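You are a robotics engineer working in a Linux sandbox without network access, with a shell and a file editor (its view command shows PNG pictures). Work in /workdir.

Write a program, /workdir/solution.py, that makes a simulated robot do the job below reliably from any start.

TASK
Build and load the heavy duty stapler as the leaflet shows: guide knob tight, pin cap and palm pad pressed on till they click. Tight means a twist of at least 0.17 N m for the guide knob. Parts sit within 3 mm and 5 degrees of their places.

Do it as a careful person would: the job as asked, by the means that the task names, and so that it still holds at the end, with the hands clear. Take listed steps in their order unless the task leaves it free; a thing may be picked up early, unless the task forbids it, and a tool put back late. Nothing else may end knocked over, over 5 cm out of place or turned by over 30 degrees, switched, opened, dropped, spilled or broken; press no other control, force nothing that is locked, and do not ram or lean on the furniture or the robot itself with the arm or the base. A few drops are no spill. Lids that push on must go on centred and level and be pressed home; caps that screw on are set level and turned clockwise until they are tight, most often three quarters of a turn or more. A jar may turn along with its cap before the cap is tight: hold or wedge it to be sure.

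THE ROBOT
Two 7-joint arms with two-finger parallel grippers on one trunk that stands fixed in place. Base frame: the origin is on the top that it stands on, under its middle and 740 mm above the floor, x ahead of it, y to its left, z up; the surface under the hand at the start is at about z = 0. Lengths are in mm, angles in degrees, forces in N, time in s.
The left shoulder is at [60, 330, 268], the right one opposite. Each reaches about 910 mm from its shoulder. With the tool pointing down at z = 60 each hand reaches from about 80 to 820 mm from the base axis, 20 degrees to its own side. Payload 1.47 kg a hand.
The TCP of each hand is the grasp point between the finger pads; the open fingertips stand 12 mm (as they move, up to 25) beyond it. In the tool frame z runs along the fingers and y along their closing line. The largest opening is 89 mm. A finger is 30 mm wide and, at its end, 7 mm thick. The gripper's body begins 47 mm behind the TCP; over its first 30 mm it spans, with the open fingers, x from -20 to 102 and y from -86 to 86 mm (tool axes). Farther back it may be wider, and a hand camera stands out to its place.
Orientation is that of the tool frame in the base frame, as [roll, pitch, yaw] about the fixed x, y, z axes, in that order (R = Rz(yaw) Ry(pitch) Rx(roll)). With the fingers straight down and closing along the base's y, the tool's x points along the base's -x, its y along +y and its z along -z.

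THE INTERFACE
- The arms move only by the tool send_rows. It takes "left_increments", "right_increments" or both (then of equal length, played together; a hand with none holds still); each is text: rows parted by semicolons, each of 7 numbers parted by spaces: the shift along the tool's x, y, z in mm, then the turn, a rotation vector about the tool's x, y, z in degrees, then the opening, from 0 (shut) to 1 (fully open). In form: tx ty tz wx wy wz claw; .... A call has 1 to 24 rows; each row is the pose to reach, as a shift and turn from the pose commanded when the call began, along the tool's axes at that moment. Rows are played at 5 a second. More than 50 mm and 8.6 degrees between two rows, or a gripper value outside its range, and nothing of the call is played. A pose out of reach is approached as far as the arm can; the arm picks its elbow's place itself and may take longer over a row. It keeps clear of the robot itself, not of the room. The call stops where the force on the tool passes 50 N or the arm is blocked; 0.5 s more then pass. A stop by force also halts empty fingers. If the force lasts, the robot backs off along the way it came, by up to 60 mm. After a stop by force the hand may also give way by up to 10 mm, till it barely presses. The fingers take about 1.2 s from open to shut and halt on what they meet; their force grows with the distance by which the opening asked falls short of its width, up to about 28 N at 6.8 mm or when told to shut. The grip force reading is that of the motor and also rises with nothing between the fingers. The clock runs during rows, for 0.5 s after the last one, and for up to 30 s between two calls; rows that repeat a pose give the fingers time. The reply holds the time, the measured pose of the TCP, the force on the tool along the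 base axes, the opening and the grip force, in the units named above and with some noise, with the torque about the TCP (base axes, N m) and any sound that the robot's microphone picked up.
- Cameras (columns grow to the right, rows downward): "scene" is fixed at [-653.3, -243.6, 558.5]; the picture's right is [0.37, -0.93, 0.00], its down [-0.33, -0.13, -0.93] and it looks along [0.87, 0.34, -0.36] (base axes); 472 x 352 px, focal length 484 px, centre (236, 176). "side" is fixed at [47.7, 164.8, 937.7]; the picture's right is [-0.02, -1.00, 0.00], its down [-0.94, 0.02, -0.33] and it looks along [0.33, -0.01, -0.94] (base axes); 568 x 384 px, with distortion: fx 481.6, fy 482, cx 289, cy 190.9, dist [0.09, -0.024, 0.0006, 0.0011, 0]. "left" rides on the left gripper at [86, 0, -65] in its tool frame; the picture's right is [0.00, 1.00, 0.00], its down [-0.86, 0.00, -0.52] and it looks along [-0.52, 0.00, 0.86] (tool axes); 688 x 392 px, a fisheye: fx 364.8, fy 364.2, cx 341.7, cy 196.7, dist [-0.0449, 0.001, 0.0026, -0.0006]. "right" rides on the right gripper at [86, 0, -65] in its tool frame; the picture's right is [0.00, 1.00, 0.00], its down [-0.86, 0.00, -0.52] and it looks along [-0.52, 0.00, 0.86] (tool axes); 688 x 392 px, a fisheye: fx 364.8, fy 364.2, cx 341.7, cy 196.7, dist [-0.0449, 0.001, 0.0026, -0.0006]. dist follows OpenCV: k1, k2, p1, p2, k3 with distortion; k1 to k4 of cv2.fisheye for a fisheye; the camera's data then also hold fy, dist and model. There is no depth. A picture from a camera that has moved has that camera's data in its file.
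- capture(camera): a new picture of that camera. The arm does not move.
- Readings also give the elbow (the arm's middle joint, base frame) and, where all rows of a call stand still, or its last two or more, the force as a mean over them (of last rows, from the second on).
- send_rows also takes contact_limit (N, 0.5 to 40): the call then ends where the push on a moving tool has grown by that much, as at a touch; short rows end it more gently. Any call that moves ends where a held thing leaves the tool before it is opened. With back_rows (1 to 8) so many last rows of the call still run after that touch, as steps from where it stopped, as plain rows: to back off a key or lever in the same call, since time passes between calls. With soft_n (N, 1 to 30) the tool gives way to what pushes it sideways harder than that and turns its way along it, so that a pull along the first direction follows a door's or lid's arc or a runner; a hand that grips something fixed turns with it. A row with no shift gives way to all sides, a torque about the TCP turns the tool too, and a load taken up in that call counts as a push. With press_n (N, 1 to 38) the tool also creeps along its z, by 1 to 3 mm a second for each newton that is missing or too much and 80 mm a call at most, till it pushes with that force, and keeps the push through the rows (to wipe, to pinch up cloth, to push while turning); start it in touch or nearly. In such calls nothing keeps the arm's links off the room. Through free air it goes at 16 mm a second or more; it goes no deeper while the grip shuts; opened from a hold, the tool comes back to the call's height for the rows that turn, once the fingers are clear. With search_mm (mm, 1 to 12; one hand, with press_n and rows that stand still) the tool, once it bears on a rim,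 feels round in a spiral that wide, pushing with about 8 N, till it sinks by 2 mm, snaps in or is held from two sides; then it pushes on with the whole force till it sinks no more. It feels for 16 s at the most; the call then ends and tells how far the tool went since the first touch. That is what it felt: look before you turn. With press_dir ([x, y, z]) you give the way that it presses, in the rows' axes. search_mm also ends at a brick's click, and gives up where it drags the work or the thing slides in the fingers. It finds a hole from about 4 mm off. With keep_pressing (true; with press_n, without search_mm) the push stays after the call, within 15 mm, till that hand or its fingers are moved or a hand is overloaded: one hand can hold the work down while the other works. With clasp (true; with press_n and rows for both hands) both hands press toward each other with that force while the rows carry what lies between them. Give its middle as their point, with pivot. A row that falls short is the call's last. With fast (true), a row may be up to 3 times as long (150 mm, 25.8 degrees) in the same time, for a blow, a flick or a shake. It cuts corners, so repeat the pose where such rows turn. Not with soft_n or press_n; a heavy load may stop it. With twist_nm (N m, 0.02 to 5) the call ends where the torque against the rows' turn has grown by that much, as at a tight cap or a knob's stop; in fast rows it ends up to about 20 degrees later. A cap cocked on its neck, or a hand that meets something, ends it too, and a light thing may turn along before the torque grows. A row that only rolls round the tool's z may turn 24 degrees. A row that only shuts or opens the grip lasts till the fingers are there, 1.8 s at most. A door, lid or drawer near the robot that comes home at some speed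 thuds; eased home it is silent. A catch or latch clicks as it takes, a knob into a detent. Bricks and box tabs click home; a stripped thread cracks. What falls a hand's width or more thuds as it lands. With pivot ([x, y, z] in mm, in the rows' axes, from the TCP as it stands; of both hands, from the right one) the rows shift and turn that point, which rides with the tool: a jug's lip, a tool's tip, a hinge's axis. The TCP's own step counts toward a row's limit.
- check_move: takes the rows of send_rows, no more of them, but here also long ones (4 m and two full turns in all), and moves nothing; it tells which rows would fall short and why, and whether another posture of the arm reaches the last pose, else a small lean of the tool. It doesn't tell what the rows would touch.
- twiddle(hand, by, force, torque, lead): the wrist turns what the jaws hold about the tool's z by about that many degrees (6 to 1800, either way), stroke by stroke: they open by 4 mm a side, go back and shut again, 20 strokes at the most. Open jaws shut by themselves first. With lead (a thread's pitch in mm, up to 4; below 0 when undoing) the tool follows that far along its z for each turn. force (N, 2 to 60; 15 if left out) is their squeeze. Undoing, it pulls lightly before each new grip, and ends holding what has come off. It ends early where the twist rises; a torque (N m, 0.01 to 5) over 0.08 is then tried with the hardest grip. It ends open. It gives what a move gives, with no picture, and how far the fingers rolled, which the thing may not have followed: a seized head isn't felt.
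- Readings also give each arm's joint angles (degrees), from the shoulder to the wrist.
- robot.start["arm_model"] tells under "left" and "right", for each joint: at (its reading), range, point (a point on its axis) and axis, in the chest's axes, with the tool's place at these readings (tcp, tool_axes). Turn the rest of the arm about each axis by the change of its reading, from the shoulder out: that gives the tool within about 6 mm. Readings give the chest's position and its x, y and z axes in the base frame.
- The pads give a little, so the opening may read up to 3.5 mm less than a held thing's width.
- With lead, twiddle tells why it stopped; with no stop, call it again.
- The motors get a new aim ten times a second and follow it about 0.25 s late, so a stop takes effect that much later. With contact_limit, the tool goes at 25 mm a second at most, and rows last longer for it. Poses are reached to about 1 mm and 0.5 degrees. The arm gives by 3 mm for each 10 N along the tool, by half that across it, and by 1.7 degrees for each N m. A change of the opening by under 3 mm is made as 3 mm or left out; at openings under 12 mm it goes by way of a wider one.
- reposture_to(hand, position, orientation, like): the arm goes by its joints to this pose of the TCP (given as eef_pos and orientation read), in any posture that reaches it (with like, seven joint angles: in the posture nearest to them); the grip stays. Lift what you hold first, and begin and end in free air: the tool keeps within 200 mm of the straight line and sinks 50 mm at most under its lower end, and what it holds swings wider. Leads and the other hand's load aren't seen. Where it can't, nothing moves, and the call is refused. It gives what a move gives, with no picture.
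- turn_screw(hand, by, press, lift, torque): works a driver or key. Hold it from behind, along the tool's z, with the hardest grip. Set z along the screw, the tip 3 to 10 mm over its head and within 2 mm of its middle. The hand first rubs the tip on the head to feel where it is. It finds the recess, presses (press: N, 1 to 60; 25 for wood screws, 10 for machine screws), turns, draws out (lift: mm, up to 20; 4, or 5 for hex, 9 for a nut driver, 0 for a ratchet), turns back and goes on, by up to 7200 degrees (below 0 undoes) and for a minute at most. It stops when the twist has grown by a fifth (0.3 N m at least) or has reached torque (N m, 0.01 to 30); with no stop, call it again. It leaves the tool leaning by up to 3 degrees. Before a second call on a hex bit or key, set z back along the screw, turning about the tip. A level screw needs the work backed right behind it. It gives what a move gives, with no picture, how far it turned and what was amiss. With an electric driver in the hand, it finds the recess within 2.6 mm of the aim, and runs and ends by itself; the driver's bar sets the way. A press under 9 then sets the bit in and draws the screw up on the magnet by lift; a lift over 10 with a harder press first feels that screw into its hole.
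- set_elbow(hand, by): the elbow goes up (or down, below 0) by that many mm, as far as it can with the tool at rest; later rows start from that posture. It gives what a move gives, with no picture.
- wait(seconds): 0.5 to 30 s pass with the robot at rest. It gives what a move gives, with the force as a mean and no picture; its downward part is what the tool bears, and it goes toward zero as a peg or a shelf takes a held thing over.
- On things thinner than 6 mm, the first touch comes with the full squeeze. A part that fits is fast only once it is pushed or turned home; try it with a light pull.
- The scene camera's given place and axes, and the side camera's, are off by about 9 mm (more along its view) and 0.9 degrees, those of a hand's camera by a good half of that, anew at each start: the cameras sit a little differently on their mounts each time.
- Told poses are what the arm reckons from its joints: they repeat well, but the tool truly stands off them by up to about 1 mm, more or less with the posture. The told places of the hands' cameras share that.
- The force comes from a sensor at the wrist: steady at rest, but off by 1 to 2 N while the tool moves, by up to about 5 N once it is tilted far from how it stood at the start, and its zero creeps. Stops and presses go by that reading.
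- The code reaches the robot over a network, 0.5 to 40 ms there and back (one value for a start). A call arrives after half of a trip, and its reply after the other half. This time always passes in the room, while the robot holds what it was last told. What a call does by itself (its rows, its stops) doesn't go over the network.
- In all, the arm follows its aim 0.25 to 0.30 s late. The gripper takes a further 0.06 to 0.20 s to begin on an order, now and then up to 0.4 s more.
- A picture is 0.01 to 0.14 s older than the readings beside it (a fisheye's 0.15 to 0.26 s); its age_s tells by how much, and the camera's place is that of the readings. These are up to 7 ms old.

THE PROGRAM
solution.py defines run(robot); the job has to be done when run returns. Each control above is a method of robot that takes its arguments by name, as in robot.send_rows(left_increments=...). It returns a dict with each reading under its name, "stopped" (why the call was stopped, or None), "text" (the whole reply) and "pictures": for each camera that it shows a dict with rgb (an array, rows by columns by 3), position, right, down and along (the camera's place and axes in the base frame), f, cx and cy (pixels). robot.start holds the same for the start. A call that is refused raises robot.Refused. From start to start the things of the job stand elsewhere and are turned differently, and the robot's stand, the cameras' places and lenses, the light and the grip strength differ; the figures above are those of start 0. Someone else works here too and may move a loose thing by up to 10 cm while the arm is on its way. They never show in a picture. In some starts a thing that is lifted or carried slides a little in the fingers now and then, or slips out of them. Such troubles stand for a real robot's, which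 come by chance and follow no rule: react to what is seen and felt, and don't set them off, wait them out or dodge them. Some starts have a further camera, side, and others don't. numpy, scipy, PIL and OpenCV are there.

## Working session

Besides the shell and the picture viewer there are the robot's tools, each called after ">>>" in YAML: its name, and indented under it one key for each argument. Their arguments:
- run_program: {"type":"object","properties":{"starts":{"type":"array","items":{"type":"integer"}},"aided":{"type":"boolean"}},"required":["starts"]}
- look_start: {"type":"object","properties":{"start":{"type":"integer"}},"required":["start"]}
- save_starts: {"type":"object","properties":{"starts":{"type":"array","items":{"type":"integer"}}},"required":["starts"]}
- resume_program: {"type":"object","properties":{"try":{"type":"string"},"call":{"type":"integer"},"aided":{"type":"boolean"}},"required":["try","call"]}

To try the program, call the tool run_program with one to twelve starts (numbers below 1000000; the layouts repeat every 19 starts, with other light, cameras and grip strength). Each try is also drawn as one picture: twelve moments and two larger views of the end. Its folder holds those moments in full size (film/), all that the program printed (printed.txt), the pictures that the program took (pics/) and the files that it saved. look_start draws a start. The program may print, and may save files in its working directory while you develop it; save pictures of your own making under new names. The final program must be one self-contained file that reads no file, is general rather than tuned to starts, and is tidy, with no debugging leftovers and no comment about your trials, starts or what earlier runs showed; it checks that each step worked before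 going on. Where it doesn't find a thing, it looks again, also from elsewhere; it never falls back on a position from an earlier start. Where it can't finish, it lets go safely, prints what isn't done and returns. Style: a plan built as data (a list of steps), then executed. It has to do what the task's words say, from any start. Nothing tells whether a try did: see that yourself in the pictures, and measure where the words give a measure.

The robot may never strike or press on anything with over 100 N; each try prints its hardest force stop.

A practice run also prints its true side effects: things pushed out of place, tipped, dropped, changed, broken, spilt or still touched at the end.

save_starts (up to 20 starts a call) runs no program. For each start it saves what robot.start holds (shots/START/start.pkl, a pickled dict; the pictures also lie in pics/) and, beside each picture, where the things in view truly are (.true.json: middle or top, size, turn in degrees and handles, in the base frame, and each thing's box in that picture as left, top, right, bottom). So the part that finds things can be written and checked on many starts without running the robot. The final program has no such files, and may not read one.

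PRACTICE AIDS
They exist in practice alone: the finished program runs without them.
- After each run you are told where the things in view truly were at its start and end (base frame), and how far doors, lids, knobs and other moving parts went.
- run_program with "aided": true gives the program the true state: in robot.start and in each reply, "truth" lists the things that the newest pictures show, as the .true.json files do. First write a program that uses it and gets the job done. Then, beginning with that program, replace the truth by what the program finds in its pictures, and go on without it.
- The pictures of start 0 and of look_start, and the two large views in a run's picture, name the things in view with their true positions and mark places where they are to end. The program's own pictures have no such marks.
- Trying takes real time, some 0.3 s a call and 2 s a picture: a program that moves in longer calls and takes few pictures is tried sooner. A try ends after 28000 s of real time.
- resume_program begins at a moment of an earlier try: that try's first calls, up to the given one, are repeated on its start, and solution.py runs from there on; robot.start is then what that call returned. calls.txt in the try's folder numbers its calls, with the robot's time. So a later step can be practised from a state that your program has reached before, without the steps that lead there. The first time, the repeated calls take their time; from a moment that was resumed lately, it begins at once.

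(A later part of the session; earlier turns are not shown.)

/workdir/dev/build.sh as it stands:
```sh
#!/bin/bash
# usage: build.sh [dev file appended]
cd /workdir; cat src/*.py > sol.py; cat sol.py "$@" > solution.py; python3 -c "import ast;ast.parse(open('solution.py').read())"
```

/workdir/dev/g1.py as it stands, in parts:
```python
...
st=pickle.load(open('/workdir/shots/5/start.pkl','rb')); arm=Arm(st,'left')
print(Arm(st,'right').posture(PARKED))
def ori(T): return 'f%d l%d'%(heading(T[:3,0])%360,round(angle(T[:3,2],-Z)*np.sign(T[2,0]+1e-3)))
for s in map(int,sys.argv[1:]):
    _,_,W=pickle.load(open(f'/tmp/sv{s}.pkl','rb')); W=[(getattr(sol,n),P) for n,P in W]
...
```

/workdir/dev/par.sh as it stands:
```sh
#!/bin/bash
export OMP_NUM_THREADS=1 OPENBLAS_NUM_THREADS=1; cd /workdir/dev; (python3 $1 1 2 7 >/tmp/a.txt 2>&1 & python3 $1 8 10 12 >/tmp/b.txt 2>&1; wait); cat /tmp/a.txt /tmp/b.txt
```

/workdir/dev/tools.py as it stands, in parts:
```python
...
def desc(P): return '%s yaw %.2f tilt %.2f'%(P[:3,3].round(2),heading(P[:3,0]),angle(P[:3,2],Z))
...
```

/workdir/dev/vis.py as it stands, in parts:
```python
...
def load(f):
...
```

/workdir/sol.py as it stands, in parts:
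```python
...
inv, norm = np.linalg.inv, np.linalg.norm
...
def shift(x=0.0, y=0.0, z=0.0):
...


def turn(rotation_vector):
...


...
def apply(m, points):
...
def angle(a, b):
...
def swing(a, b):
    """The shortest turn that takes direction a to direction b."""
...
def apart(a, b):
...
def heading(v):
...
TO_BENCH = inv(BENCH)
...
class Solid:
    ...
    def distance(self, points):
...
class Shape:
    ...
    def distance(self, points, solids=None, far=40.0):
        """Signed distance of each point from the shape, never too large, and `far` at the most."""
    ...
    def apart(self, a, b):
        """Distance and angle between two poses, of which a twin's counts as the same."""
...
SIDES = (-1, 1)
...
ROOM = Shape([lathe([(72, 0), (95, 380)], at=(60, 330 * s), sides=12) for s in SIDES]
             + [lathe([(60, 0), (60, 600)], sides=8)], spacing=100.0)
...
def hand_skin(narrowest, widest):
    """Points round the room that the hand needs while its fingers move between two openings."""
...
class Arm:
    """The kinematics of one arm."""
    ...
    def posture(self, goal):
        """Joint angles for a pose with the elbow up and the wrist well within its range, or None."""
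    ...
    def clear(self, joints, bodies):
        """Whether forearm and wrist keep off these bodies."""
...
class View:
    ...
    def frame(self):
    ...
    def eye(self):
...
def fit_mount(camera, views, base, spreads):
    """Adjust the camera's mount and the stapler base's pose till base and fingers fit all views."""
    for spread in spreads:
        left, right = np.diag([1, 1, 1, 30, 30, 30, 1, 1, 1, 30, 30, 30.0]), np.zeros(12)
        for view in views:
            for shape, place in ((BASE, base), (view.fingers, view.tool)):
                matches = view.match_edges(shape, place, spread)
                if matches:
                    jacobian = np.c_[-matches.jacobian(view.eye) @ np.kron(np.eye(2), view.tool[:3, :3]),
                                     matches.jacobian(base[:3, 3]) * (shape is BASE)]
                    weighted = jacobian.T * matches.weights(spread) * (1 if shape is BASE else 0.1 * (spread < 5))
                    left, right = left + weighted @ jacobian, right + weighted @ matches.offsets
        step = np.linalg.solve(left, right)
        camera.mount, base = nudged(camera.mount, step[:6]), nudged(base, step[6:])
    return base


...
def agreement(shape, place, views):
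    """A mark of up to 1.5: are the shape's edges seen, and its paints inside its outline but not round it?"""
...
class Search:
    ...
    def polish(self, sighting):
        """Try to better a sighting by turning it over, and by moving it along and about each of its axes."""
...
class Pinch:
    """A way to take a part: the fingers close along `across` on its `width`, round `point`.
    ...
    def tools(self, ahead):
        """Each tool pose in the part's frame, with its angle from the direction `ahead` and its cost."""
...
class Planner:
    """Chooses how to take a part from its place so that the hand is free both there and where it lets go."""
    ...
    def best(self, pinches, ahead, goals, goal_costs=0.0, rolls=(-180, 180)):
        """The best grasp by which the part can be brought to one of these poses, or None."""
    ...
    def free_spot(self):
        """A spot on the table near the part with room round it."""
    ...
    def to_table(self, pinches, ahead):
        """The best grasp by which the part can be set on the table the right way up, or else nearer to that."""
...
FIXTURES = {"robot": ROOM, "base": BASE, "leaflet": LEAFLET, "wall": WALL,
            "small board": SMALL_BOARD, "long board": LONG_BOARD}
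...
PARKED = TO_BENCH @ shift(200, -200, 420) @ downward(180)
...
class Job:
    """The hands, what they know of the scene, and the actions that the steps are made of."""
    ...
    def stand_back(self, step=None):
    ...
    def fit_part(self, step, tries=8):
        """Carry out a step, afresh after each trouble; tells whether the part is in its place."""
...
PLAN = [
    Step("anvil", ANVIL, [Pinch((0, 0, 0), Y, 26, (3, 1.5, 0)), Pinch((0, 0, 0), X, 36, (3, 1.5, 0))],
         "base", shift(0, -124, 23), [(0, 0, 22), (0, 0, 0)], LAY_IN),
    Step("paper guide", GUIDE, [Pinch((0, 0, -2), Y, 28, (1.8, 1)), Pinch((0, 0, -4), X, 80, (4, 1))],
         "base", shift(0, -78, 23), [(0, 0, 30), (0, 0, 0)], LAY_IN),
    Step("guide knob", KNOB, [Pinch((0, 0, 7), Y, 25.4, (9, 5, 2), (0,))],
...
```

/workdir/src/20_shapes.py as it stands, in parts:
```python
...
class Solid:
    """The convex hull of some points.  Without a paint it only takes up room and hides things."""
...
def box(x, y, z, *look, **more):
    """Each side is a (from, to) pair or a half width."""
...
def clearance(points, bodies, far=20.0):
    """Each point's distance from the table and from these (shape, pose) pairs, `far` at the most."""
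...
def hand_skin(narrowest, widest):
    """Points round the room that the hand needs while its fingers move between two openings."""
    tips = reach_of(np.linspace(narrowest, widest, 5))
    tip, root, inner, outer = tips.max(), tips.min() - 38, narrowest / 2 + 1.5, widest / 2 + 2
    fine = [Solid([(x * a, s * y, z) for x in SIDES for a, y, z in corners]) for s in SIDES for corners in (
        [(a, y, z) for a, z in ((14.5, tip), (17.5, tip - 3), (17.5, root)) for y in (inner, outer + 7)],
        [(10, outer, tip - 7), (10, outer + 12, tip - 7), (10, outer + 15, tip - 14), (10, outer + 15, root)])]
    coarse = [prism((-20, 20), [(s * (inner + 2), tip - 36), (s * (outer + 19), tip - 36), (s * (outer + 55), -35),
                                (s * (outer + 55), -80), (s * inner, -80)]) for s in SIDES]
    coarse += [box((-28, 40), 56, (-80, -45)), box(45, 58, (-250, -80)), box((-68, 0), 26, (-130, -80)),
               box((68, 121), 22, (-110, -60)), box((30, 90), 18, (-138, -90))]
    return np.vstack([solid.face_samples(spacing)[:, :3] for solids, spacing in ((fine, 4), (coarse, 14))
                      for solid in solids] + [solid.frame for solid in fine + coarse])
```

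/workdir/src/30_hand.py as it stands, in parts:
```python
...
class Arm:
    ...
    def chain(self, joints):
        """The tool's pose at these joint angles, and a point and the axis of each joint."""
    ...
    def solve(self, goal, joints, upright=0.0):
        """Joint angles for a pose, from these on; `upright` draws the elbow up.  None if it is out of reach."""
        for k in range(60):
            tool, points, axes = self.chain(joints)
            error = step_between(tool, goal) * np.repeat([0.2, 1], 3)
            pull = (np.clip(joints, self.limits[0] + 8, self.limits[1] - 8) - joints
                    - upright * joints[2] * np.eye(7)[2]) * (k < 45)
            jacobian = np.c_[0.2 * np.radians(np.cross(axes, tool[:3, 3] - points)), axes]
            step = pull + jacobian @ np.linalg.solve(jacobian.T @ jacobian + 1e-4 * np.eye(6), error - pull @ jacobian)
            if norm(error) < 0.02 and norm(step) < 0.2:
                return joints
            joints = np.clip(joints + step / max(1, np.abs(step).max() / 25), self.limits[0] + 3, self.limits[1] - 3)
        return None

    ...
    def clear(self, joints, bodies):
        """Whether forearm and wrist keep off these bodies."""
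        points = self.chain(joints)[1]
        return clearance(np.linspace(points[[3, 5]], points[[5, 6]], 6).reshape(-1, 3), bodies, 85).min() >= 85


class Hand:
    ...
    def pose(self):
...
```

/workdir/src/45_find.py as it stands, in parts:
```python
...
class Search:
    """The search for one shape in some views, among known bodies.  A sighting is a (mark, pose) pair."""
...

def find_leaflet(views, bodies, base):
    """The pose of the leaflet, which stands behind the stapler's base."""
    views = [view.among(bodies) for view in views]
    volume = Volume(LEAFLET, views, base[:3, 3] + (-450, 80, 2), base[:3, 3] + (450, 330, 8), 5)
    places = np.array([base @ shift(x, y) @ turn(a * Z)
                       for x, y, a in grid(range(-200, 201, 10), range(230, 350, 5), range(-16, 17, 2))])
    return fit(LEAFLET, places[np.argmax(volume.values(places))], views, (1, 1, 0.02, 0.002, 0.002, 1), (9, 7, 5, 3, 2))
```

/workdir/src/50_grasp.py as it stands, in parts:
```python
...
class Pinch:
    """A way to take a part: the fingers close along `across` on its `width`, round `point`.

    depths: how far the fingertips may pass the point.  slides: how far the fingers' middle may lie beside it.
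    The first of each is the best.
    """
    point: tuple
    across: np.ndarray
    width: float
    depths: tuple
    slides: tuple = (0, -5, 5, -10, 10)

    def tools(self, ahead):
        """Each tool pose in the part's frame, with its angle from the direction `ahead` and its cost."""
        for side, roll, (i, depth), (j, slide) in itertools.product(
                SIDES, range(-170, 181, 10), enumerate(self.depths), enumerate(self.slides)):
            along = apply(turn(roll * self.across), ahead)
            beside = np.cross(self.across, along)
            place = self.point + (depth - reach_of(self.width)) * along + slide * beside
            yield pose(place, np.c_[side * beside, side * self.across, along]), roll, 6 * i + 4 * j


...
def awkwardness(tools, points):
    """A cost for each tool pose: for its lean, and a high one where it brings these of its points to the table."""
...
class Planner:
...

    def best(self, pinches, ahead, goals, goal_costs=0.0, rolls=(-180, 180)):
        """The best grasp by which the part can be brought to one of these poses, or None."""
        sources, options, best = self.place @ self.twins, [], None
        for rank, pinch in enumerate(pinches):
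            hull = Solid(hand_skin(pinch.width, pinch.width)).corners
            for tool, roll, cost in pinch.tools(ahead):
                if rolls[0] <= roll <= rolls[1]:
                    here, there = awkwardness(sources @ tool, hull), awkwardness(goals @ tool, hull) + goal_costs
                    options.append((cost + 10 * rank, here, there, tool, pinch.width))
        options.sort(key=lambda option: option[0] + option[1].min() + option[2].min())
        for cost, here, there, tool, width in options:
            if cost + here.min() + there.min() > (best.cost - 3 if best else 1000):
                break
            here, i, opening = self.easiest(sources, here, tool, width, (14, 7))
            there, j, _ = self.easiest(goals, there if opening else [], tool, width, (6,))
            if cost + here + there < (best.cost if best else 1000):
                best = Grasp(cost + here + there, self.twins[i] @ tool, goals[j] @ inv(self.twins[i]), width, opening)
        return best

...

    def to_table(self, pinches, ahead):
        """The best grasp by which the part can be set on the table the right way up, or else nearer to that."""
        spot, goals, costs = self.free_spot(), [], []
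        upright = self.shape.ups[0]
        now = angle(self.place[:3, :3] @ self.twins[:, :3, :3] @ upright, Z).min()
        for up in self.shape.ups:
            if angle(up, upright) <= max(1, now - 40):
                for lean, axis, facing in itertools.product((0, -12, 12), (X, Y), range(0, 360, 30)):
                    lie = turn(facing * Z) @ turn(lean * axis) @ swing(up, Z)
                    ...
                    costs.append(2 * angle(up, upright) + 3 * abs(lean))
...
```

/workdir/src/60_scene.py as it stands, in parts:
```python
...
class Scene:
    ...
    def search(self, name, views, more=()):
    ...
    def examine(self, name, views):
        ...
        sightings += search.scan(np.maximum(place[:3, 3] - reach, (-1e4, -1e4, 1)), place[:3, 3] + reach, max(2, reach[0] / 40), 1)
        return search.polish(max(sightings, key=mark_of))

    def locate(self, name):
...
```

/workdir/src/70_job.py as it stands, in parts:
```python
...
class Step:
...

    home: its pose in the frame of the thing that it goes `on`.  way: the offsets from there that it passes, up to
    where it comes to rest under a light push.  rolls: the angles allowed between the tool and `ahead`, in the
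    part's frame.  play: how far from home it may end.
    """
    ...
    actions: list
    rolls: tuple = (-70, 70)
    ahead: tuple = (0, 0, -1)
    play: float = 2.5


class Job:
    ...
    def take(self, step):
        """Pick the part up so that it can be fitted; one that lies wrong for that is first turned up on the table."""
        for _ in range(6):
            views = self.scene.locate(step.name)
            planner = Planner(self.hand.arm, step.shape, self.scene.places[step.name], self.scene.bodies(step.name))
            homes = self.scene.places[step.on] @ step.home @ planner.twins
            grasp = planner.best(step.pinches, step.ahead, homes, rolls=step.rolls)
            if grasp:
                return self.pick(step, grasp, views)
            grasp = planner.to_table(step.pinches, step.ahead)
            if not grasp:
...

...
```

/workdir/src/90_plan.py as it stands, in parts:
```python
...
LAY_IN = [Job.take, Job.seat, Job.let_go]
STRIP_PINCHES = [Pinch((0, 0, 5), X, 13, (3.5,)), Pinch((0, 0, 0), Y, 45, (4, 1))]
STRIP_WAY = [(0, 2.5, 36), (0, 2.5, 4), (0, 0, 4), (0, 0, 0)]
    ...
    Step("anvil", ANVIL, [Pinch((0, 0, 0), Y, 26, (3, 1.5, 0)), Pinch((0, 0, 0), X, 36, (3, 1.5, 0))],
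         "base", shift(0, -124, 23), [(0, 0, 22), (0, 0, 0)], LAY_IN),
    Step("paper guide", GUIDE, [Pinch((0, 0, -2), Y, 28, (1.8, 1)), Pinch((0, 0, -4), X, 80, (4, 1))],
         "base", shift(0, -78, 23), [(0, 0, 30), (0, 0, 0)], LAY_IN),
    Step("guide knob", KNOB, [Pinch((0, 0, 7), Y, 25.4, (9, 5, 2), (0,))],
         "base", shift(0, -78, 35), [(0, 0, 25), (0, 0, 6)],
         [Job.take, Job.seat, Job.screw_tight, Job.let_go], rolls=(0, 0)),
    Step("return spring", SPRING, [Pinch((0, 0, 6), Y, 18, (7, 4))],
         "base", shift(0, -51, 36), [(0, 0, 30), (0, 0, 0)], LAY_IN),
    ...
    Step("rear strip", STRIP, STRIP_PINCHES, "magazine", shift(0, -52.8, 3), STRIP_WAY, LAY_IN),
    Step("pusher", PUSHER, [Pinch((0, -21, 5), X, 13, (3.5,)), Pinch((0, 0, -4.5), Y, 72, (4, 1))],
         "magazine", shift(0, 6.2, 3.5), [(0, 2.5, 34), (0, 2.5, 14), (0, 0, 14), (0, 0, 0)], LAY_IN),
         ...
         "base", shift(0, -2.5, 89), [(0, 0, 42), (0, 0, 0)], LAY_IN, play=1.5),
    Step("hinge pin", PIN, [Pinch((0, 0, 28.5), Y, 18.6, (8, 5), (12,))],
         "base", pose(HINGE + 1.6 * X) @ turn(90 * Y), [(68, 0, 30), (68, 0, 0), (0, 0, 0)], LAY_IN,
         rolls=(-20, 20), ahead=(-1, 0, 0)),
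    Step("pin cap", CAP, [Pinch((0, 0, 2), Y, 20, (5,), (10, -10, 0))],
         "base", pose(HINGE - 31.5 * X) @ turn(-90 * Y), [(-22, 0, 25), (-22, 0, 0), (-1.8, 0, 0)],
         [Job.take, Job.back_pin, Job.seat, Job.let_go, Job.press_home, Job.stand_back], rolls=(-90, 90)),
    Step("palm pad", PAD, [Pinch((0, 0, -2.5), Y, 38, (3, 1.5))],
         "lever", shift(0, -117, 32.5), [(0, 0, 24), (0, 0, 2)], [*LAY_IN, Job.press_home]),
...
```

```bash
cd /workdir/dev; python3 - <<'E'
s=open('g1.py').read()
a=s.index('for s in map')
s=s[:a].replace("print(Arm(st,'right').posture(PARKED))\n","")+'''def world(s):
    _,_,W=pickle.load(open(f'/tmp/sv{s}.pkl','rb')); W=[(getattr(sol,n),P) for n,P in W]
    pl={}; sh=dict(FIXTURES)|{s.name:s.shape for s in PLAN}
    for n,x in sh.items():
        for k,(y,P) in enumerate(W):
            if y is x: pl[n]=P; W.pop(k); break
    pl['wall']=pl['leaflet']
    for n in('small board','long board'): pl[n][2,3]=0
    return pl,sh
def why(pl,sh,name,part,tool,w,op):
    pts=apply(tool,hand_skin(w,op)); o=[]
    for n,P in (pl|{name:part}).items():
        d=sh[n].distance(apply(inv(P),pts))
        if d.min()<1: o.append('%s %.1f %s'%(n,d.min(),hand_skin(w,op)[d.argmin()].round()))
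    q=arm.posture(tool)
    return o,q if q is None else (q.round(),arm.clear(q,[(sh[n],P) for n,P in pl.items()]))
def tryall(pl,sh):
    o=[]
    for step in PLAN:
        t=time.time()
        for k in range(3):
            p=Planner(arm,step.shape,pl[step.name],[(sh[n],P) for n,P in pl.items() if n!=step.name])
            g=p.best(step.pinches,step.ahead,pl[step.on]@step.home@p.twins,rolls=step.rolls); direct=bool(g)
            g=g or p.to_table(step.pinches,step.ahead)
            if not g: o.append(step.name+' NONE'); break
            if g.cost>12 or not direct: o.append('%s%s c%d w%d/%d %s>%s %.0fs'%(step.name[-6:],'' if direct else ' TABLE%d'%angle(g.goal[:3,2],Z),g.cost,g.width,g.opening,ori(pl[step.name]@g.tool),ori(g.goal@g.tool),time.time()-t))
            pl[step.name]=g.goal
            if direct: break
        pl[step.name]=pl[step.on]@step.home
    return o
if __name__=='__main__':
    for s in map(int,sys.argv[1:]): print(s,*tryall(*world(s)),sep=' | ')
'''
open('g1.py','w').write(s)
E
cat > g2.py <<'E'
from g1 import *
pl,sh=world(12)
for step in PLAN:
    pn=step.pinches[0]; ts=[t for t,r,c in pn.tools(step.ahead) if r==0 and c==0]; H=pl[step.on]@step.home
    for P,gap in ((pl[step.name],14),(H,6)):
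        T=min([P@tw@t for t in ts for tw in step.shape.twins],key=lambda T:T[0,0]-T[1,0]+9*T[2,2])
        print(step.name,ori(T),*why(pl,sh,step.name,P,T,pn.width,pn.width+gap))
    pl[step.name]=H
E
python3 g2.py | sed 's/array//; s/np\.//'
```

```text
anvil f154 l0 [] (([-17.,  14.,   0., 139.,  -0.,  28.,   3.]), True_)
anvil f175 l0 [] None
paper guide f151 l-12 [] (([  3.,  25.,   1., 115.,  11.,  49.,  13.]), True_)
paper guide f175 l0 ['base -4.3 [ 0. 26. 19.]', 'anvil 0.9 [ -2. -32.  15.]'] (([ 41., -17.,   0., 171.,  -0.,  26.,  82.]), False_)
guide knob f135 l0 ['front strip -0.5 [16. 29. 23.]'] (([ 27.,  10.,   0., 140.,  -0.,  30.,  27.]), True_)
guide knob f135 l0 ['base -1.0 [14. 19. 25.]', 'paper guide -1.1 [  3. -19.  25.]'] (([ 41., -21.,   0., 170.,  -0.,  30.,  42.]), False_)
return spring f134 l0 [] (([ 20.,  12.,   0., 136.,  -0.,  32.,  19.]), True_)
return spring f135 l0 ['guide knob -5.0 [-10. -20.  18.]'] (([ 42., -15.,   0., 165.,  -0.,  30.,  43.]), False_)
magazine f90 l0 ['lever -0.8 [-20.  48. -17.]'] (([ 65.,  -1.,   0., 154.,  -0.,  27.,  20.]), False_)
magazine f85 l0 [] (([ 43.,  -9.,   0., 155.,  -0.,  34.,  -6.]), False_)
front strip f177 l0 [] (([ 27.,  16.,   0., 133.,  -0.,  31.,  70.]), True_)
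front strip f85 l0 [] (([ 41., -35.,   0., 172.,  -0.,  43.,  -9.]), False_)
rear strip f161 l0 [] (([ -3.,   5.,   0., 146.,  -0.,  29.,  24.]), False_)
rear strip f85 l0 [] (([ 42., -23.,   0., 164.,  -0.,  39.,  -7.]), False_)
pusher f90 l0 [] (([ 11.,  -2.,   0., 155.,  -0.,  27., -33.]), False_)
pusher f85 l0 [] (([ 43., -14.,   0., 157.,  -0.,  38.,  -6.]), False_)
lever f90 l0 [] (([ 74.,  -2.,   0., 149.,  -0.,  33.,  29.]), False_)
lever f85 l0 [] (([ 43., -15.,   0., 153.,  -0.,  41.,  -6.]), False_)
hinge pin f179 l0 [] (([ 13., -15.,   0., 170.,  -0.,  25.,  58.]), False_)
hinge pin f175 l0 [] (([ 50.,  10.,  -0., 131.,  -0.,  39.,  91.]), True_)
pin cap f135 l0 [] (([ 23.,   3.,   0., 150.,  -0.,  26.,  24.]), False_)
pin cap f85 l90 ['leaflet -21.6 [ 121.  -22. -110.]'] (([  9.,  58.,   1.,  88.,  55., 110., -63.]), False_)
palm pad f131 l20 ['magazine -1.4 [-20.  53. -49.]', 'rear strip -0.3 [-16.  56. -61.]', 'lever -7.0 [-45.  11. -93.]'] (([ 33.,  -6.,   1., 164., -49.,  27.,  77.]), False_)
palm pad f135 l0 [] (([ 40., -50.,   0., 171.,  -0.,  59.,  40.]), False_)
```

```bash
cd /workdir; python3 - <<'E'
s=open('/workdir/src/30_hand.py').read()
s=s.replace('''        """Whether forearm and wrist keep off these bodies."""
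        points = self.chain(joints)[1]
''','''        """Whether forearm and wrist keep off these bodies; the robot keeps clear of itself on its own."""
        points, bodies = self.chain(joints)[1], [body for body in bodies if body[0] is not ROOM]
''').replace('self.limits[0] + 8, self.limits[1] - 8','self.limits[0] + 4, self.limits[1] - 4').replace('self.limits[0] + 3, self.limits[1] - 3','self.limits[0] + 2, self.limits[1] - 2')
open('/workdir/src/30_hand.py','w').write(s)
s=open('/workdir/src/90_plan.py').read()
s=s.replace('[Pinch((0, 0, -2), Y, 28, (1.8, 1)), Pinch((0, 0, -4), X, 80, (4, 1))]','[Pinch((0, 0, -4), X, 80, (4, 1)), Pinch((0, 0, -2), Y, 28, (1.8,), (0, -26, 26))]')
open('/workdir/src/90_plan.py','w').write(s)
s=open('/workdir/src/70_job.py').read()
s=s.replace('homes = self.scene.places[step.on] @ step.home @','homes = self.scene.places[step.on] @ pose(step.way[-1]) @ step.home @')
open('/workdir/src/70_job.py','w').write(s)
s=open('/workdir/dev/g1.py').read()
s=s.replace('pl[step.on]@step.home@p.twins','pl[step.on]@pose(step.way[-1])@step.home@p.twins')
open('/workdir/dev/g1.py','w').write(s)
import re,numpy as np
for l in open('/workdir/dev/lay.txt'):
    if 'stapler base' in l:
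        v=[float(x) for x in re.findall(r'-?\d+\.?\d*',l)]; print('(%d,%d,%d)'%(-(v[0]+v[1])/2**.5,(v[0]-v[1])/2**.5,v[6]+135),end=' ')
E
bash dev/build.sh; bash dev/par.sh g1.py | cut -c1-900
```

```text
(-342,154,4) (-323,144,-3) (-325,150,5) (-352,147,-1) (-352,137,7) (-340,152,-5) (-340,141,3) (-323,155,-2) (-354,153,-3) (-331,139,4) (-329,147,-3) (-353,148,-3) (-286,147,-5) (-360,152,2) (-343,137,7) (-337,147,2) (-328,147,3) (-357,152,1) (-339,137,-1) 1 | anvil c13 w26/40 f217 l0>f177 l0 0s | gazine c12 w22/36 f90 l-10>f87 l-10 0s | front strip NONE | in cap c47 w20/34 f81 l40>f177 l-50 0s
2 |  guide TABLE0 c68 w80/89 f118 l-30>f90 l60 0s | e knob TABLE0 c65 w25/39 f7 l-15>f59 l60 0s | in cap c47 w20/34 f91 l40>f184 l-50 0s
7 | anvil c22 w26/40 f219 l-29>f178 l10 0s | gazine c12 w22/36 f90 l-10>f88 l-10 0s | in cap c47 w20/34 f91 l40>f178 l-50 0s
8 | anvil c12 w26/40 f55 l0>f177 l0 0s | e knob TABLE12 c81 w25/39 f91 l6>f89 l58 0s | return spring NONE | gazine c12 w22/36 f89 l-10>f87 l-10 0s | in cap c48 w20/34 f68 l40>f177 l-50 0s
10 | guide knob NONE | gazine c12 w22/36 f90 l-10>f87 l-10 0s | in cap c46 w20/34 f156 l40>f177 l-50 0s
12 | anvil c14 w26/40 f154 l-10>f175 l-10 1s | gazine c25 w22/29 f90 l0>f85 l0 0s | in cap c48 w20/34 f73 l40>f175 l-50 0s | lm pad c17 w38/52 f161 l-13>f95 l-30 2s
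```

```bash
cd /workdir; python3 - <<'E'
s=open('/workdir/src/50_grasp.py').read()
s=s.replace('slides: tuple = (0, -5, 5, -10, 10)','slides: tuple = (0, -5, 5, -9, 9, -12, 12)').replace('''(j, slide) in itertools.product(
                SIDES, range(-170, 181, 10), enumerate(self.depths), enumerate(self.slides)):''','''slide in itertools.product(
                SIDES, range(-170, 181, 10), enumerate(self.depths), self.slides):''').replace('6 * i + 4 * j','6 * i + abs(abs(slide) - self.slides[0])').replace('(0, -12, 12), (X, Y)','(0, -12, 12, -24, 24), (X, Y)')
open('/workdir/src/50_grasp.py','w').write(s)
s=open('/workdir/src/90_plan.py').read()
s=s.replace('[Pinch((0, 0, 7), Y, 25.4, (9, 5, 2), (0,))]','[Pinch((0, 0, 7), Y, 25.4, (9, 5, 3), (0,)), Pinch((0, 0, -6), Y, 14.4, (5,))]')
open('/workdir/src/90_plan.py','w').write(s)
E
bash dev/build.sh; cd dev; python3 g1.py 1 8 10 | cut -c1-900
```

```text
1 | anvil c13 w26/40 f217 l0>f177 l0 0s | gazine c12 w22/36 f90 l-10>f87 l-10 0s |  strip TABLE24 c149 w45/59 f168 l0>f89 l66 1s | in cap c47 w20/34 f81 l40>f177 l-50 0s
8 | anvil c12 w26/40 f55 l0>f177 l0 0s | e knob TABLE12 c81 w25/39 f91 l6>f89 l58 0s | return spring NONE | gazine c12 w22/36 f89 l-10>f87 l-10 0s | in cap c48 w20/34 f68 l40>f177 l-50 0s
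10 | guide knob NONE | gazine c12 w22/36 f90 l-10>f87 l-10 0s | in cap c46 w20/34 f156 l40>f177 l-50 0s
```

```bash
cd /workdir/dev; cat > g2.py <<'E'
from g1 import *
from collections import Counter
for s,name in((8,'return spring'),(10,'guide knob'),(1,'front strip')):
    pl,sh=world(s); step=[x for x in PLAN if x.name==name][0]
    for x in PLAN[:PLAN.index(step)] if 0 else PLAN[:[y.name for y in PLAN].index(name)]: pl[x.name]=pl[x.on]@x.home
    p=Planner(arm,step.shape,pl[name],[(sh[n],P) for n,P in pl.items() if n!=name]); C=Counter(); f0=p.free
    print(name,desc(pl[name]),p.free_spot(),'low',apply(pl[name],step.shape.corners)[:,2].min().round(1))
    def free(part,tool,w,op):
        r=f0(part,tool,w,op); o,q=why(pl,sh,name,part,tool,w,op)
        C[('pick' if norm(part[:3,3]-pl[name][:3,3])<1 else 'put',r,' '.join(x.split(' -')[0].split(' 0')[0] for x in o),q is not None and bool(q[1]))]+=1; return r
    p.free=free; p.to_table(step.pinches,step.ahead); print(C.most_common(7))
E
python3 g2.py
```

```text
return spring [-564.62  265.05    7.49] yaw -0.34 tilt 90.00 [-740.  240.    0.] low -1.5
[]
guide knob [-386.04  179.31   10.95] yaw 60.42 tilt 180.00 [-740.  180.    0.] low -1.1
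[]
front strip [-658.4   136.71    4.95] yaw -13.04 tilt 90.00 [-740.  140.    0.] low -1.6
[(('pick', False, '', False), 8), (('pick', True, '', True), 1), (('put', False, 'rear strip', False), 1), (('put', False, 'small board rear strip', False), 1), (('put', True, '', True), 1)]
```

```bash
cd /workdir; python3 - <<'E'
s=open('/workdir/src/20_shapes.py').read()
s=s.replace('''               box((68, 121), 22, (-110, -60)), box((30, 90), 18, (-138, -90))]''','''               Solid([(x, 22 * s, z) for s in SIDES for x, z in ((68, -70), (102, -54), (121, -88), (115, -106), (35, -138))])]''').replace('box((-68, 0), 26, (-130, -80))','box((-66, 0), 26, (-130, -82))')
open('/workdir/src/20_shapes.py','w').write(s)
s=open('/workdir/src/45_find.py').read()
s=s.replace('''

def find_leaflet''','''
    def settled(self, place):
        """The pose, raised or lowered a little so that the shape just rests on what is under it."""
        gap = clearance(apply(place, self.shape.skin), self.bodies).min()
        return shift(z=-gap) @ place if abs(gap) < 2.5 else place


def find_leaflet''')
open('/workdir/src/45_find.py','w').write(s)
s=open('/workdir/dev/g1.py').read()
s=s.replace("    return pl,sh\n","""    for x in PLAN: pl[x.name]=Search(x.shape,[],[(sh[n],P) for n,P in pl.items() if n!=x.name]).settled(pl[x.name])
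    return pl,sh
""")
open('/workdir/dev/g1.py','w').write(s)
E
bash dev/build.sh; cd dev; python3 g1.py 1 8 10 | cut -c1-900
```

```text
1 | gazine c25 w22/29 f90 l0>f87 l0 1s |  strip TABLE24 c134 w45/59 f168 l-10>f89 l56 1s | in cap c47 w20/34 f81 l40>f177 l-50 0s
8 | e knob TABLE0 c48 w25/39 f92 l-10>f89 l60 0s | spring TABLE24 c143 w18/25 f89 l10>f89 l66 1s | gazine c25 w22/29 f89 l0>f87 l0 1s | in cap c48 w20/34 f68 l40>f177 l-50 0s
10 | guide knob NONE | gazine c25 w22/29 f90 l0>f87 l0 1s | in cap c46 w20/34 f156 l40>f177 l-50 0s
```

```bash
cd /workdir; python3 - <<'E'
s=open('/workdir/src/50_grasp.py').read()
a=s.index('    def to_table')
s=s[:a]+'''    def to_table(self, pinches, ahead, must_turn):
        """The best grasp to set the part on the table: the right way up, nearer to that, or else just in the open."""
        spot, upright, goals, costs = self.free_spot(), self.shape.ups[0], [], []
        now = angle(self.place[:3, :3] @ self.twins[:, :3, :3] @ upright, Z).min()
        tilts = [0 * X] + [a * axis for a in (-24, -12, 12, 24) for axis in (X, Y)]
        for up, tilt, drop in itertools.product(self.shape.ups, tilts, (0, 4, 8)):
            gain = now - angle(up, upright)
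            cost = 0 if up @ upright > 0.99 else 60 if gain > 40 else 130 if gain > -20 and not must_turn else None
            if cost is not None:
                lie = turn(tilt) @ swing(up, Z)
                place = pose(spot + (drop - apply(lie, self.shape.corners)[:, 2].min()) * Z)
                goals += [place @ turn(facing * Z) @ lie for facing in range(0, 360, 45)]
                costs += [cost + tilt @ tilt / 4 + 8 * drop] * 8
        return self.best(pinches, ahead, np.array(goals), np.array(costs))

'''
open('/workdir/src/50_grasp.py','w').write(s)
s=open('/workdir/src/90_plan.py').read()
s=s.replace('[Pinch((0, 0, 7), Y, 25.4, (9, 5, 3), (0,)), Pinch((0, 0, -6), Y, 14.4, (5,))]','[Pinch((0, 0, 7), Y, 25.4, (9, 5, 2, 0))]').replace('Y, 45, (4, 1))','Y, 45, (4, 1, -2, -4))').replace('Y, 72, (4, 1))','Y, 72, (4, 1, -2))')
open('/workdir/src/90_plan.py','w').write(s)
s=open('/workdir/src/70_job.py').read()
s=s.replace('''        for _ in range(6):
            views = self.scene.locate''','''        for turns in range(6):
            views = self.scene.locate''').replace('planner.to_table(step.pinches, step.ahead)','planner.to_table(step.pinches, step.ahead, must_turn=turns > 0)')
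open('/workdir/src/70_job.py','w').write(s)
E
sed -i 's/to_table(step.pinches,step.ahead)/to_table(step.pinches,step.ahead,k>0)/; s/for k in range(3):/for k in range(4):/' dev/g1.py
bash dev/build.sh; cd dev; python3 g1.py 1 8 10 | cut -c1-900
```

```text
1 | gazine c25 w22/29 f90 l0>f87 l0 1s |  strip TABLE12 c101 w45/59 f168 l-30>f89 l48 4s | in cap c47 w20/34 f81 l40>f177 l-50 0s
8 | e knob TABLE0 c48 w25/39 f92 l-10>f89 l60 1s | spring TABLE24 c215 w18/25 f89 l10>f89 l66 2s | gazine c25 w22/29 f89 l0>f87 l0 1s | in cap c48 w20/34 f68 l40>f177 l-50 0s
10 | e knob TABLE179 c144 w25/39 f180 l0>f135 l0 1s | guide knob NONE | gazine c25 w22/29 f90 l0>f87 l0 1s | in cap c46 w20/34 f156 l40>f177 l-50 0s
```

```bash
cd /workdir; python3 - <<'E'
s=open('/workdir/src/50_grasp.py').read()
s=s.replace('''    The first of each is the best.
''','''    The first of each is the best.  lean: how far the tool may turn about `across` from the direction `ahead`
    when the part is fitted; below zero, the pinch only serves to turn the part up.
''').replace('''-12, 12)

    def tools(self, ahead):
        """Each tool pose in the part's frame, with its angle from the direction `ahead` and its cost."""
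''','''-12, 12)
    lean: float = 70
    ahead: tuple = (0, 0, -1)

    def tools(self, fitting):
        """Each tool pose in the part's frame, with its cost."""
        rolls = [roll for roll in range(-170, 181, 10) if abs(roll) <= self.lean or not fitting]
''').replace('''itertools.product(
                SIDES, range(-170, 181, 10), enumerate''','itertools.product(SIDES, rolls, enumerate').replace('self.across), ahead)','self.across), self.ahead)').replace('along]), roll, 6','along]), 6')
s=s.replace('def best(self, pinches, ahead, goals, goal_costs=0.0, rolls=(-180, 180)):','def best(self, pinches, goals, goal_costs=0.0, fitting=True):')
s=s.replace('''            for tool, roll, cost in pinch.tools(ahead):
                if rolls[0] <= roll <= rolls[1]:
                    here, there = awkwardness(sources @ tool, hull), awkwardness(goals @ tool, hull) + goal_costs
                    options.append(''','''            for tool, cost in pinch.tools(fitting):
                here, there = awkwardness(sources @ tool, hull), awkwardness(goals @ tool, hull) + goal_costs
                options.append(''').replace('to_table(self, pinches, ahead, must','to_table(self, pinches, must').replace('self.best(pinches, ahead, np.array(goals), np.array(costs))','self.best(pinches, np.array(goals), np.array(costs), fitting=False)')
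open('/workdir/src/50_grasp.py','w').write(s)
s=open('/workdir/src/70_job.py').read()
s=s.replace('''    rolls: tuple = (-70, 70)
    ahead: tuple = (0, 0, -1)
''','').replace('''  rolls: the angles allowed between the tool and `ahead`, in the
    part's frame.  play''','  play').replace('step.pinches, step.ahead, homes, rolls=step.rolls)','step.pinches, homes)').replace('step.pinches, step.ahead,','step.pinches,')
open('/workdir/src/70_job.py','w').write(s)
s=open('/workdir/src/90_plan.py').read()
s=s.replace('[Pinch((0, 0, 7), Y, 25.4, (9, 5, 2, 0))]','[Pinch((0, 0, 7), X, 25.4, (9, 5, 2), (0,), lean=0), Pinch((0, 0, 7), X, 25.4, (5, 2, 0), lean=-1)]').replace(', rolls=(0, 0))',')')
s=s.replace('Pinch((0, 0, 6), Y, 18','Pinch((0, 0, 6), X, 18').replace('Pinch((0, 0, 28.5), Y, 18.6, (8, 5), (12,))','Pinch((0, 0, 28.5), X, 18.6, (8, 5), (12,), lean=20, ahead=(0, 1, 0))').replace(''' LAY_IN,
         rolls=(-20, 20), ahead=(-1, 0, 0)),''',' LAY_IN),').replace('Pinch((0, 0, 2), Y, 20, (5,), (10, -10, 0))','Pinch((0, 0, 2), X, 20, (5,), (10, -10, 0), lean=90)').replace(', rolls=(-90, 90))',')').replace('Pinch((0, 0, -2.5), Y, 38','Pinch((0, 0, -2.5), X, 38')
open('/workdir/src/90_plan.py','w').write(s)
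s=open('/workdir/src/60_scene.py').read()
s=s.replace('''        return search.polish(max(sightings, key=mark_of))
''','''        mark, place = search.polish(max(sightings, key=mark_of))
        return mark, search.settled(place)
''')
open('/workdir/src/60_scene.py','w').write(s)
E
sed -i 's/step.pinches,step.ahead,/step.pinches,/; s/,rolls=step.rolls//' dev/g1.py
bash dev/build.sh; cd dev; python3 g1.py 8 10 | cut -c1-900
```

```text
8 | e knob TABLE0 c49 w25/39 f87 l-10>f90 l60 1s | spring TABLE179 c62 w18/32 f89 l50>f45 l-40 3s | gazine c25 w22/29 f89 l0>f87 l0 1s | in cap c48 w20/34 f78 l40>f165 l-51 0s
10 | e knob TABLE179 c143 w25/39 f170 l0>f135 l0 0s | e knob TABLE80 c255 w25/39 f94 l60>f225 l-39 1s | e knob TABLE0 c41 w25/39 f44 l-41>f90 l40 1s | gazine c25 w22/29 f90 l0>f87 l0 1s | in cap c46 w20/34 f106 l40>f165 l-51 0s
```

```bash
cd /workdir; cat > dev/h.py <<'E'

# ======== dev harness
import pickle, time, traceback, os, builtins
np.set_printoptions(suppress=True, precision=1, linewidth=200)
RESUME = None
STOP = None
TN = {'stapler base':'base','staple magazine':'magazine','sprung pusher':'pusher','stapler lever':'lever','copper staple strip':'strip','stapler leaflet':'leaflet','small parts board':'small board','long parts board':'long board'}
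class Proxy:
    def __init__(s, r): s.r, s.n, s.start, s.Refused, s.truth, s.t, s.pic = r, 0, dict(r.start), r.Refused, [], 0, 0
    def __getattr__(s, k):
        def f(**a):
            s.n += 1; r = getattr(s.r, k)(**a); s.t = r.get('time_s', s.t)
            if k == 'capture': s.truth = r.get('truth') or []
            else:
                g = lambda h: '%s f%s t%s w%.1f' % (apply(TO_BENCH, r[h+'_eef_pos']), apply(TO_BENCH, r.get(h+'_mean force', r[h+'_ft_force'])), (apply(TO_BENCH, r[h+'_torque'])*100).round(), r[h+'_gripper_width'])
                o = {x: y for x, y in a.items() if 'increments' not in x and x not in ('position', 'orientation', 'like')}
                CL.write('%d t%.0f %s %s %s j%s %s %s %s\n' % (s.n, s.t, k[:6], o or '', g('left'), np.round(r['left_joint angles']).astype(int), 'R ' + g('right') if 'right_increments' in a else '', str(r['stopped'] or '')[:60], r.get('heard', ''))); CL.flush()
                if 'heard' in r: L('heard', r['heard'])
            return r
        return f
def L(*a): builtins.print('#%d t%.0f p%d' % (PX.n, PX.t, len(PICS)), *a, file=LG, flush=True)
def print(*a): builtins.print('#%d' % PX.n, *a); L('PRINT', *a)
def terr(name, P):
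    ts = [t for t in PX.truth if TN.get(t['name'], t['name']) in name]
    if not ts: return ''
    t = min(ts, key=lambda t: norm(apply(TO_BENCH, t['centre']) - P[:3, 3])); d = P[:3, 3] - apply(TO_BENCH, t['centre']) + (42*Z if name == 'base' else 0)
    return 'err%s tilt %.0f/%d' % (d, angle(P[:3, 2], Z), t['tilt'])
def after(cls, name, f):
    g = getattr(cls, name)
    def w(s, *a, **k):
        r = g(s, *a, **k); f(s, r, *a); return r
    setattr(cls, name, w); return w
def ori(T): return 'f%d l%d' % (heading(T[:3, 0]) % 360, round(angle(T[:3, 2], -Z)*np.sign(T[2, 0] + 1e-3)))
def run(robot):
    global PX, LG, CL, PICS
    PX = Proxy(robot); LG = open('log.txt', 'w'); CL = open('mycalls.txt', 'w'); PICS = []; t0 = time.time(); first = 0
    if RESUME:
        st = pickle.load(open('/workdir/runs/%s/state_%d.pkl' % RESUME, 'rb')); PX.start = st['start'] | PX.start; PX.start['pictures'] = st['start']['pictures']; PX.n = st['n']; first = RESUME[1]
    job = Job(PX, PLAN); sc = job.scene; cur = ['']
    after(Scene, 'picture', lambda s, v: PICS.append(dict(png=cv2.imencode('.png', v.rgb)[1], tool=v.tool, width=s.hand.width, truth=PX.truth, step=cur[0], by=[f.name for f in traceback.extract_stack()][-8:-2], places=dict(s.places), mount=s.camera.mount, grasp=job.grasp and job.grasp.tool)))
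    def ex(s, r, name, views):
        step = [x for x in PLAN if x.name == name][0]; agreement(step.shape, r[1], s.search(name, views).views); H = s.places.get(step.on, np.eye(4)) @ step.home
        L('examine', name, '%.2f' % r[0], (agreement.last*100).round(), r[1][:3, 3], terr(name, r[1]), 'HOME %s %.1f' % ((r[1]-H)[:3, 3] @ s.places['base'][:3, :3], step.shape.apart(r[1], H)[1]) if norm((r[1]-H)[:3, 3]) < 25 else '')
    after(Scene, 'examine', ex)
    after(Scene, 'move_base', lambda s, r, P: L('base %.2f %.2f %.2f yaw %.2f' % (*P[:3, 3], heading(P[:, 0])), terr('base', P)))
    after(Scene, 'survey', lambda s, r: L('survey missing', [n for n in s.shapes if n not in s.places], 'cpu %.0f' % time.process_time()))
    after(Planner, 'best', lambda s, g, *a: L('grasp', g and 'c%d w%d/%d %s>%s' % (g.cost, g.width, g.opening, ori(s.place @ g.tool), ori(g.goal @ g.tool))))
    after(Job, 'advance', lambda s, r, goal, way, *a: L('advance off', r, 'at', (s.hand.pose-goal)[:3, 3] @ sc.places['base'][:3, :3]))
    if 'hook' in globals(): hook(job)
    try:
        if RESUME: sc.places, sc.fitted, sc.surveys, sc.camera.mount, sc.camera.table = st['scene']
        else: job.stand_back()
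        for k, step in list(enumerate(PLAN))[first:STOP]:
            pickle.dump(dict(start=PX.start, n=PX.n, scene=(sc.places, sc.fitted, sc.surveys, sc.camera.mount, sc.camera.table)), open('state_%d.pkl' % k, 'wb'))
            cur[0] = step.name; L('STEP', k, step.name)
            if not job.fit_part(step, 3): print('FAILED', step.name); break
        else: print('ALL DONE')
    except Exception: print(traceback.format_exc()[-900:])
    pickle.dump(dict(pics=PICS, start=PX.start, table=sc.camera.table, mount=sc.camera.mount), open('log.pkl', 'wb'))
    print('t%.0f pics %d real %.0f cpu %.0f' % (PX.t, len(PICS), time.time()-t0, time.process_time()))
E
bash dev/build.sh dev/h.py
```

```text
(no output)
```

>>> run_program:
  starts: [5]
  aided: true

```text
start 5: the program ran to its end; ended at 239 s after 163 calls; force stops 0; side effects: none; picture: runs/025_start5/film.png
truly, at the start (base frame, mm): stapler base middle [349.0, 133.0, 42.0], turned -140.0 degrees; anvil middle [457.0, 515.0, 5.0], turned -110.0 degrees; paper guide middle [557.0, 270.0, 23.0], turned -135.0 degrees; return spring middle [530.0, 318.0, 26.0], turned -67.0 degrees; staple magazine middle [243.0, 51.0, 30.0], turned -135.0 degrees; copper staple strip middle [503.0, 383.0, 18.0], turned 124.0 degrees; copper staple strip middle [482.0, 320.0, 18.0], turned -135.0 degrees; sprung pusher middle [445.0, 283.0, 19.0], turned -135.0 degrees; stapler lever middle [196.0, 9.0, 48.0], turned -135.0 degrees; hinge pin middle [383.0, 333.0, 24.0], turned -45.0 degrees; guide knob middle [467.0, 180.0, 20.0], turned -135.0 degrees; pin cap middle [424.0, 222.0, 16.0], turned -135.0 degrees; palm pad middle [377.0, 243.0, 16.0], turned 109.0 degrees; stapler leaflet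 middle [507.0, -84.0, 133.0], turned -132.0 degrees; small parts board middle [460.0, 297.0, 13.0], turned -135.0 degrees; long parts board middle [223.0, 32.0, 13.0], turned -135.0 degrees
truly, at the end (base frame, mm): stapler base middle [349.0, 133.0, 42.0], turned -140.0 degrees; anvil middle [269.0, 228.0, 23.0], turned -140.0 degrees; paper guide middle [557.0, 270.0, 23.0], turned -135.0 degrees; return spring middle [530.0, 318.0, 26.0], turned -67.0 degrees; staple magazine middle [243.0, 51.0, 30.0], turned -135.0 degrees; copper staple strip middle [503.0, 383.0, 18.0], turned 124.0 degrees; copper staple strip middle [482.0, 320.0, 18.0], turned -135.0 degrees; sprung pusher middle [445.0, 283.0, 19.0], turned -135.0 degrees; stapler lever middle [196.0, 9.0, 48.0], turned -135.0 degrees; hinge pin middle [383.0, 333.0, 24.0], turned -45.0 degrees; guide knob middle [467.0, 180.0, 20.0], turned -135.0 degrees; pin cap middle [424.0, 222.0, 16.0], turned -135.0 degrees; palm pad middle [377.0, 243.0, 16.0], turned 109.0 degrees; long parts board middle [223.0, 32.0, 13.0], turned -135.0 degrees; small parts board middle [460.0, 297.0, 13.0], turned -135.0 degrees; stapler leaflet middle [507.0, -84.0, 133.0], turned -132.0 degrees
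#97 anvil: it slipped out of the fingers
#159 anvil: the camera cannot get near
#161 anvil: the camera cannot get near
#163 FAILED anvil
#163 t239 pics 32 real 290 cpu 76
```

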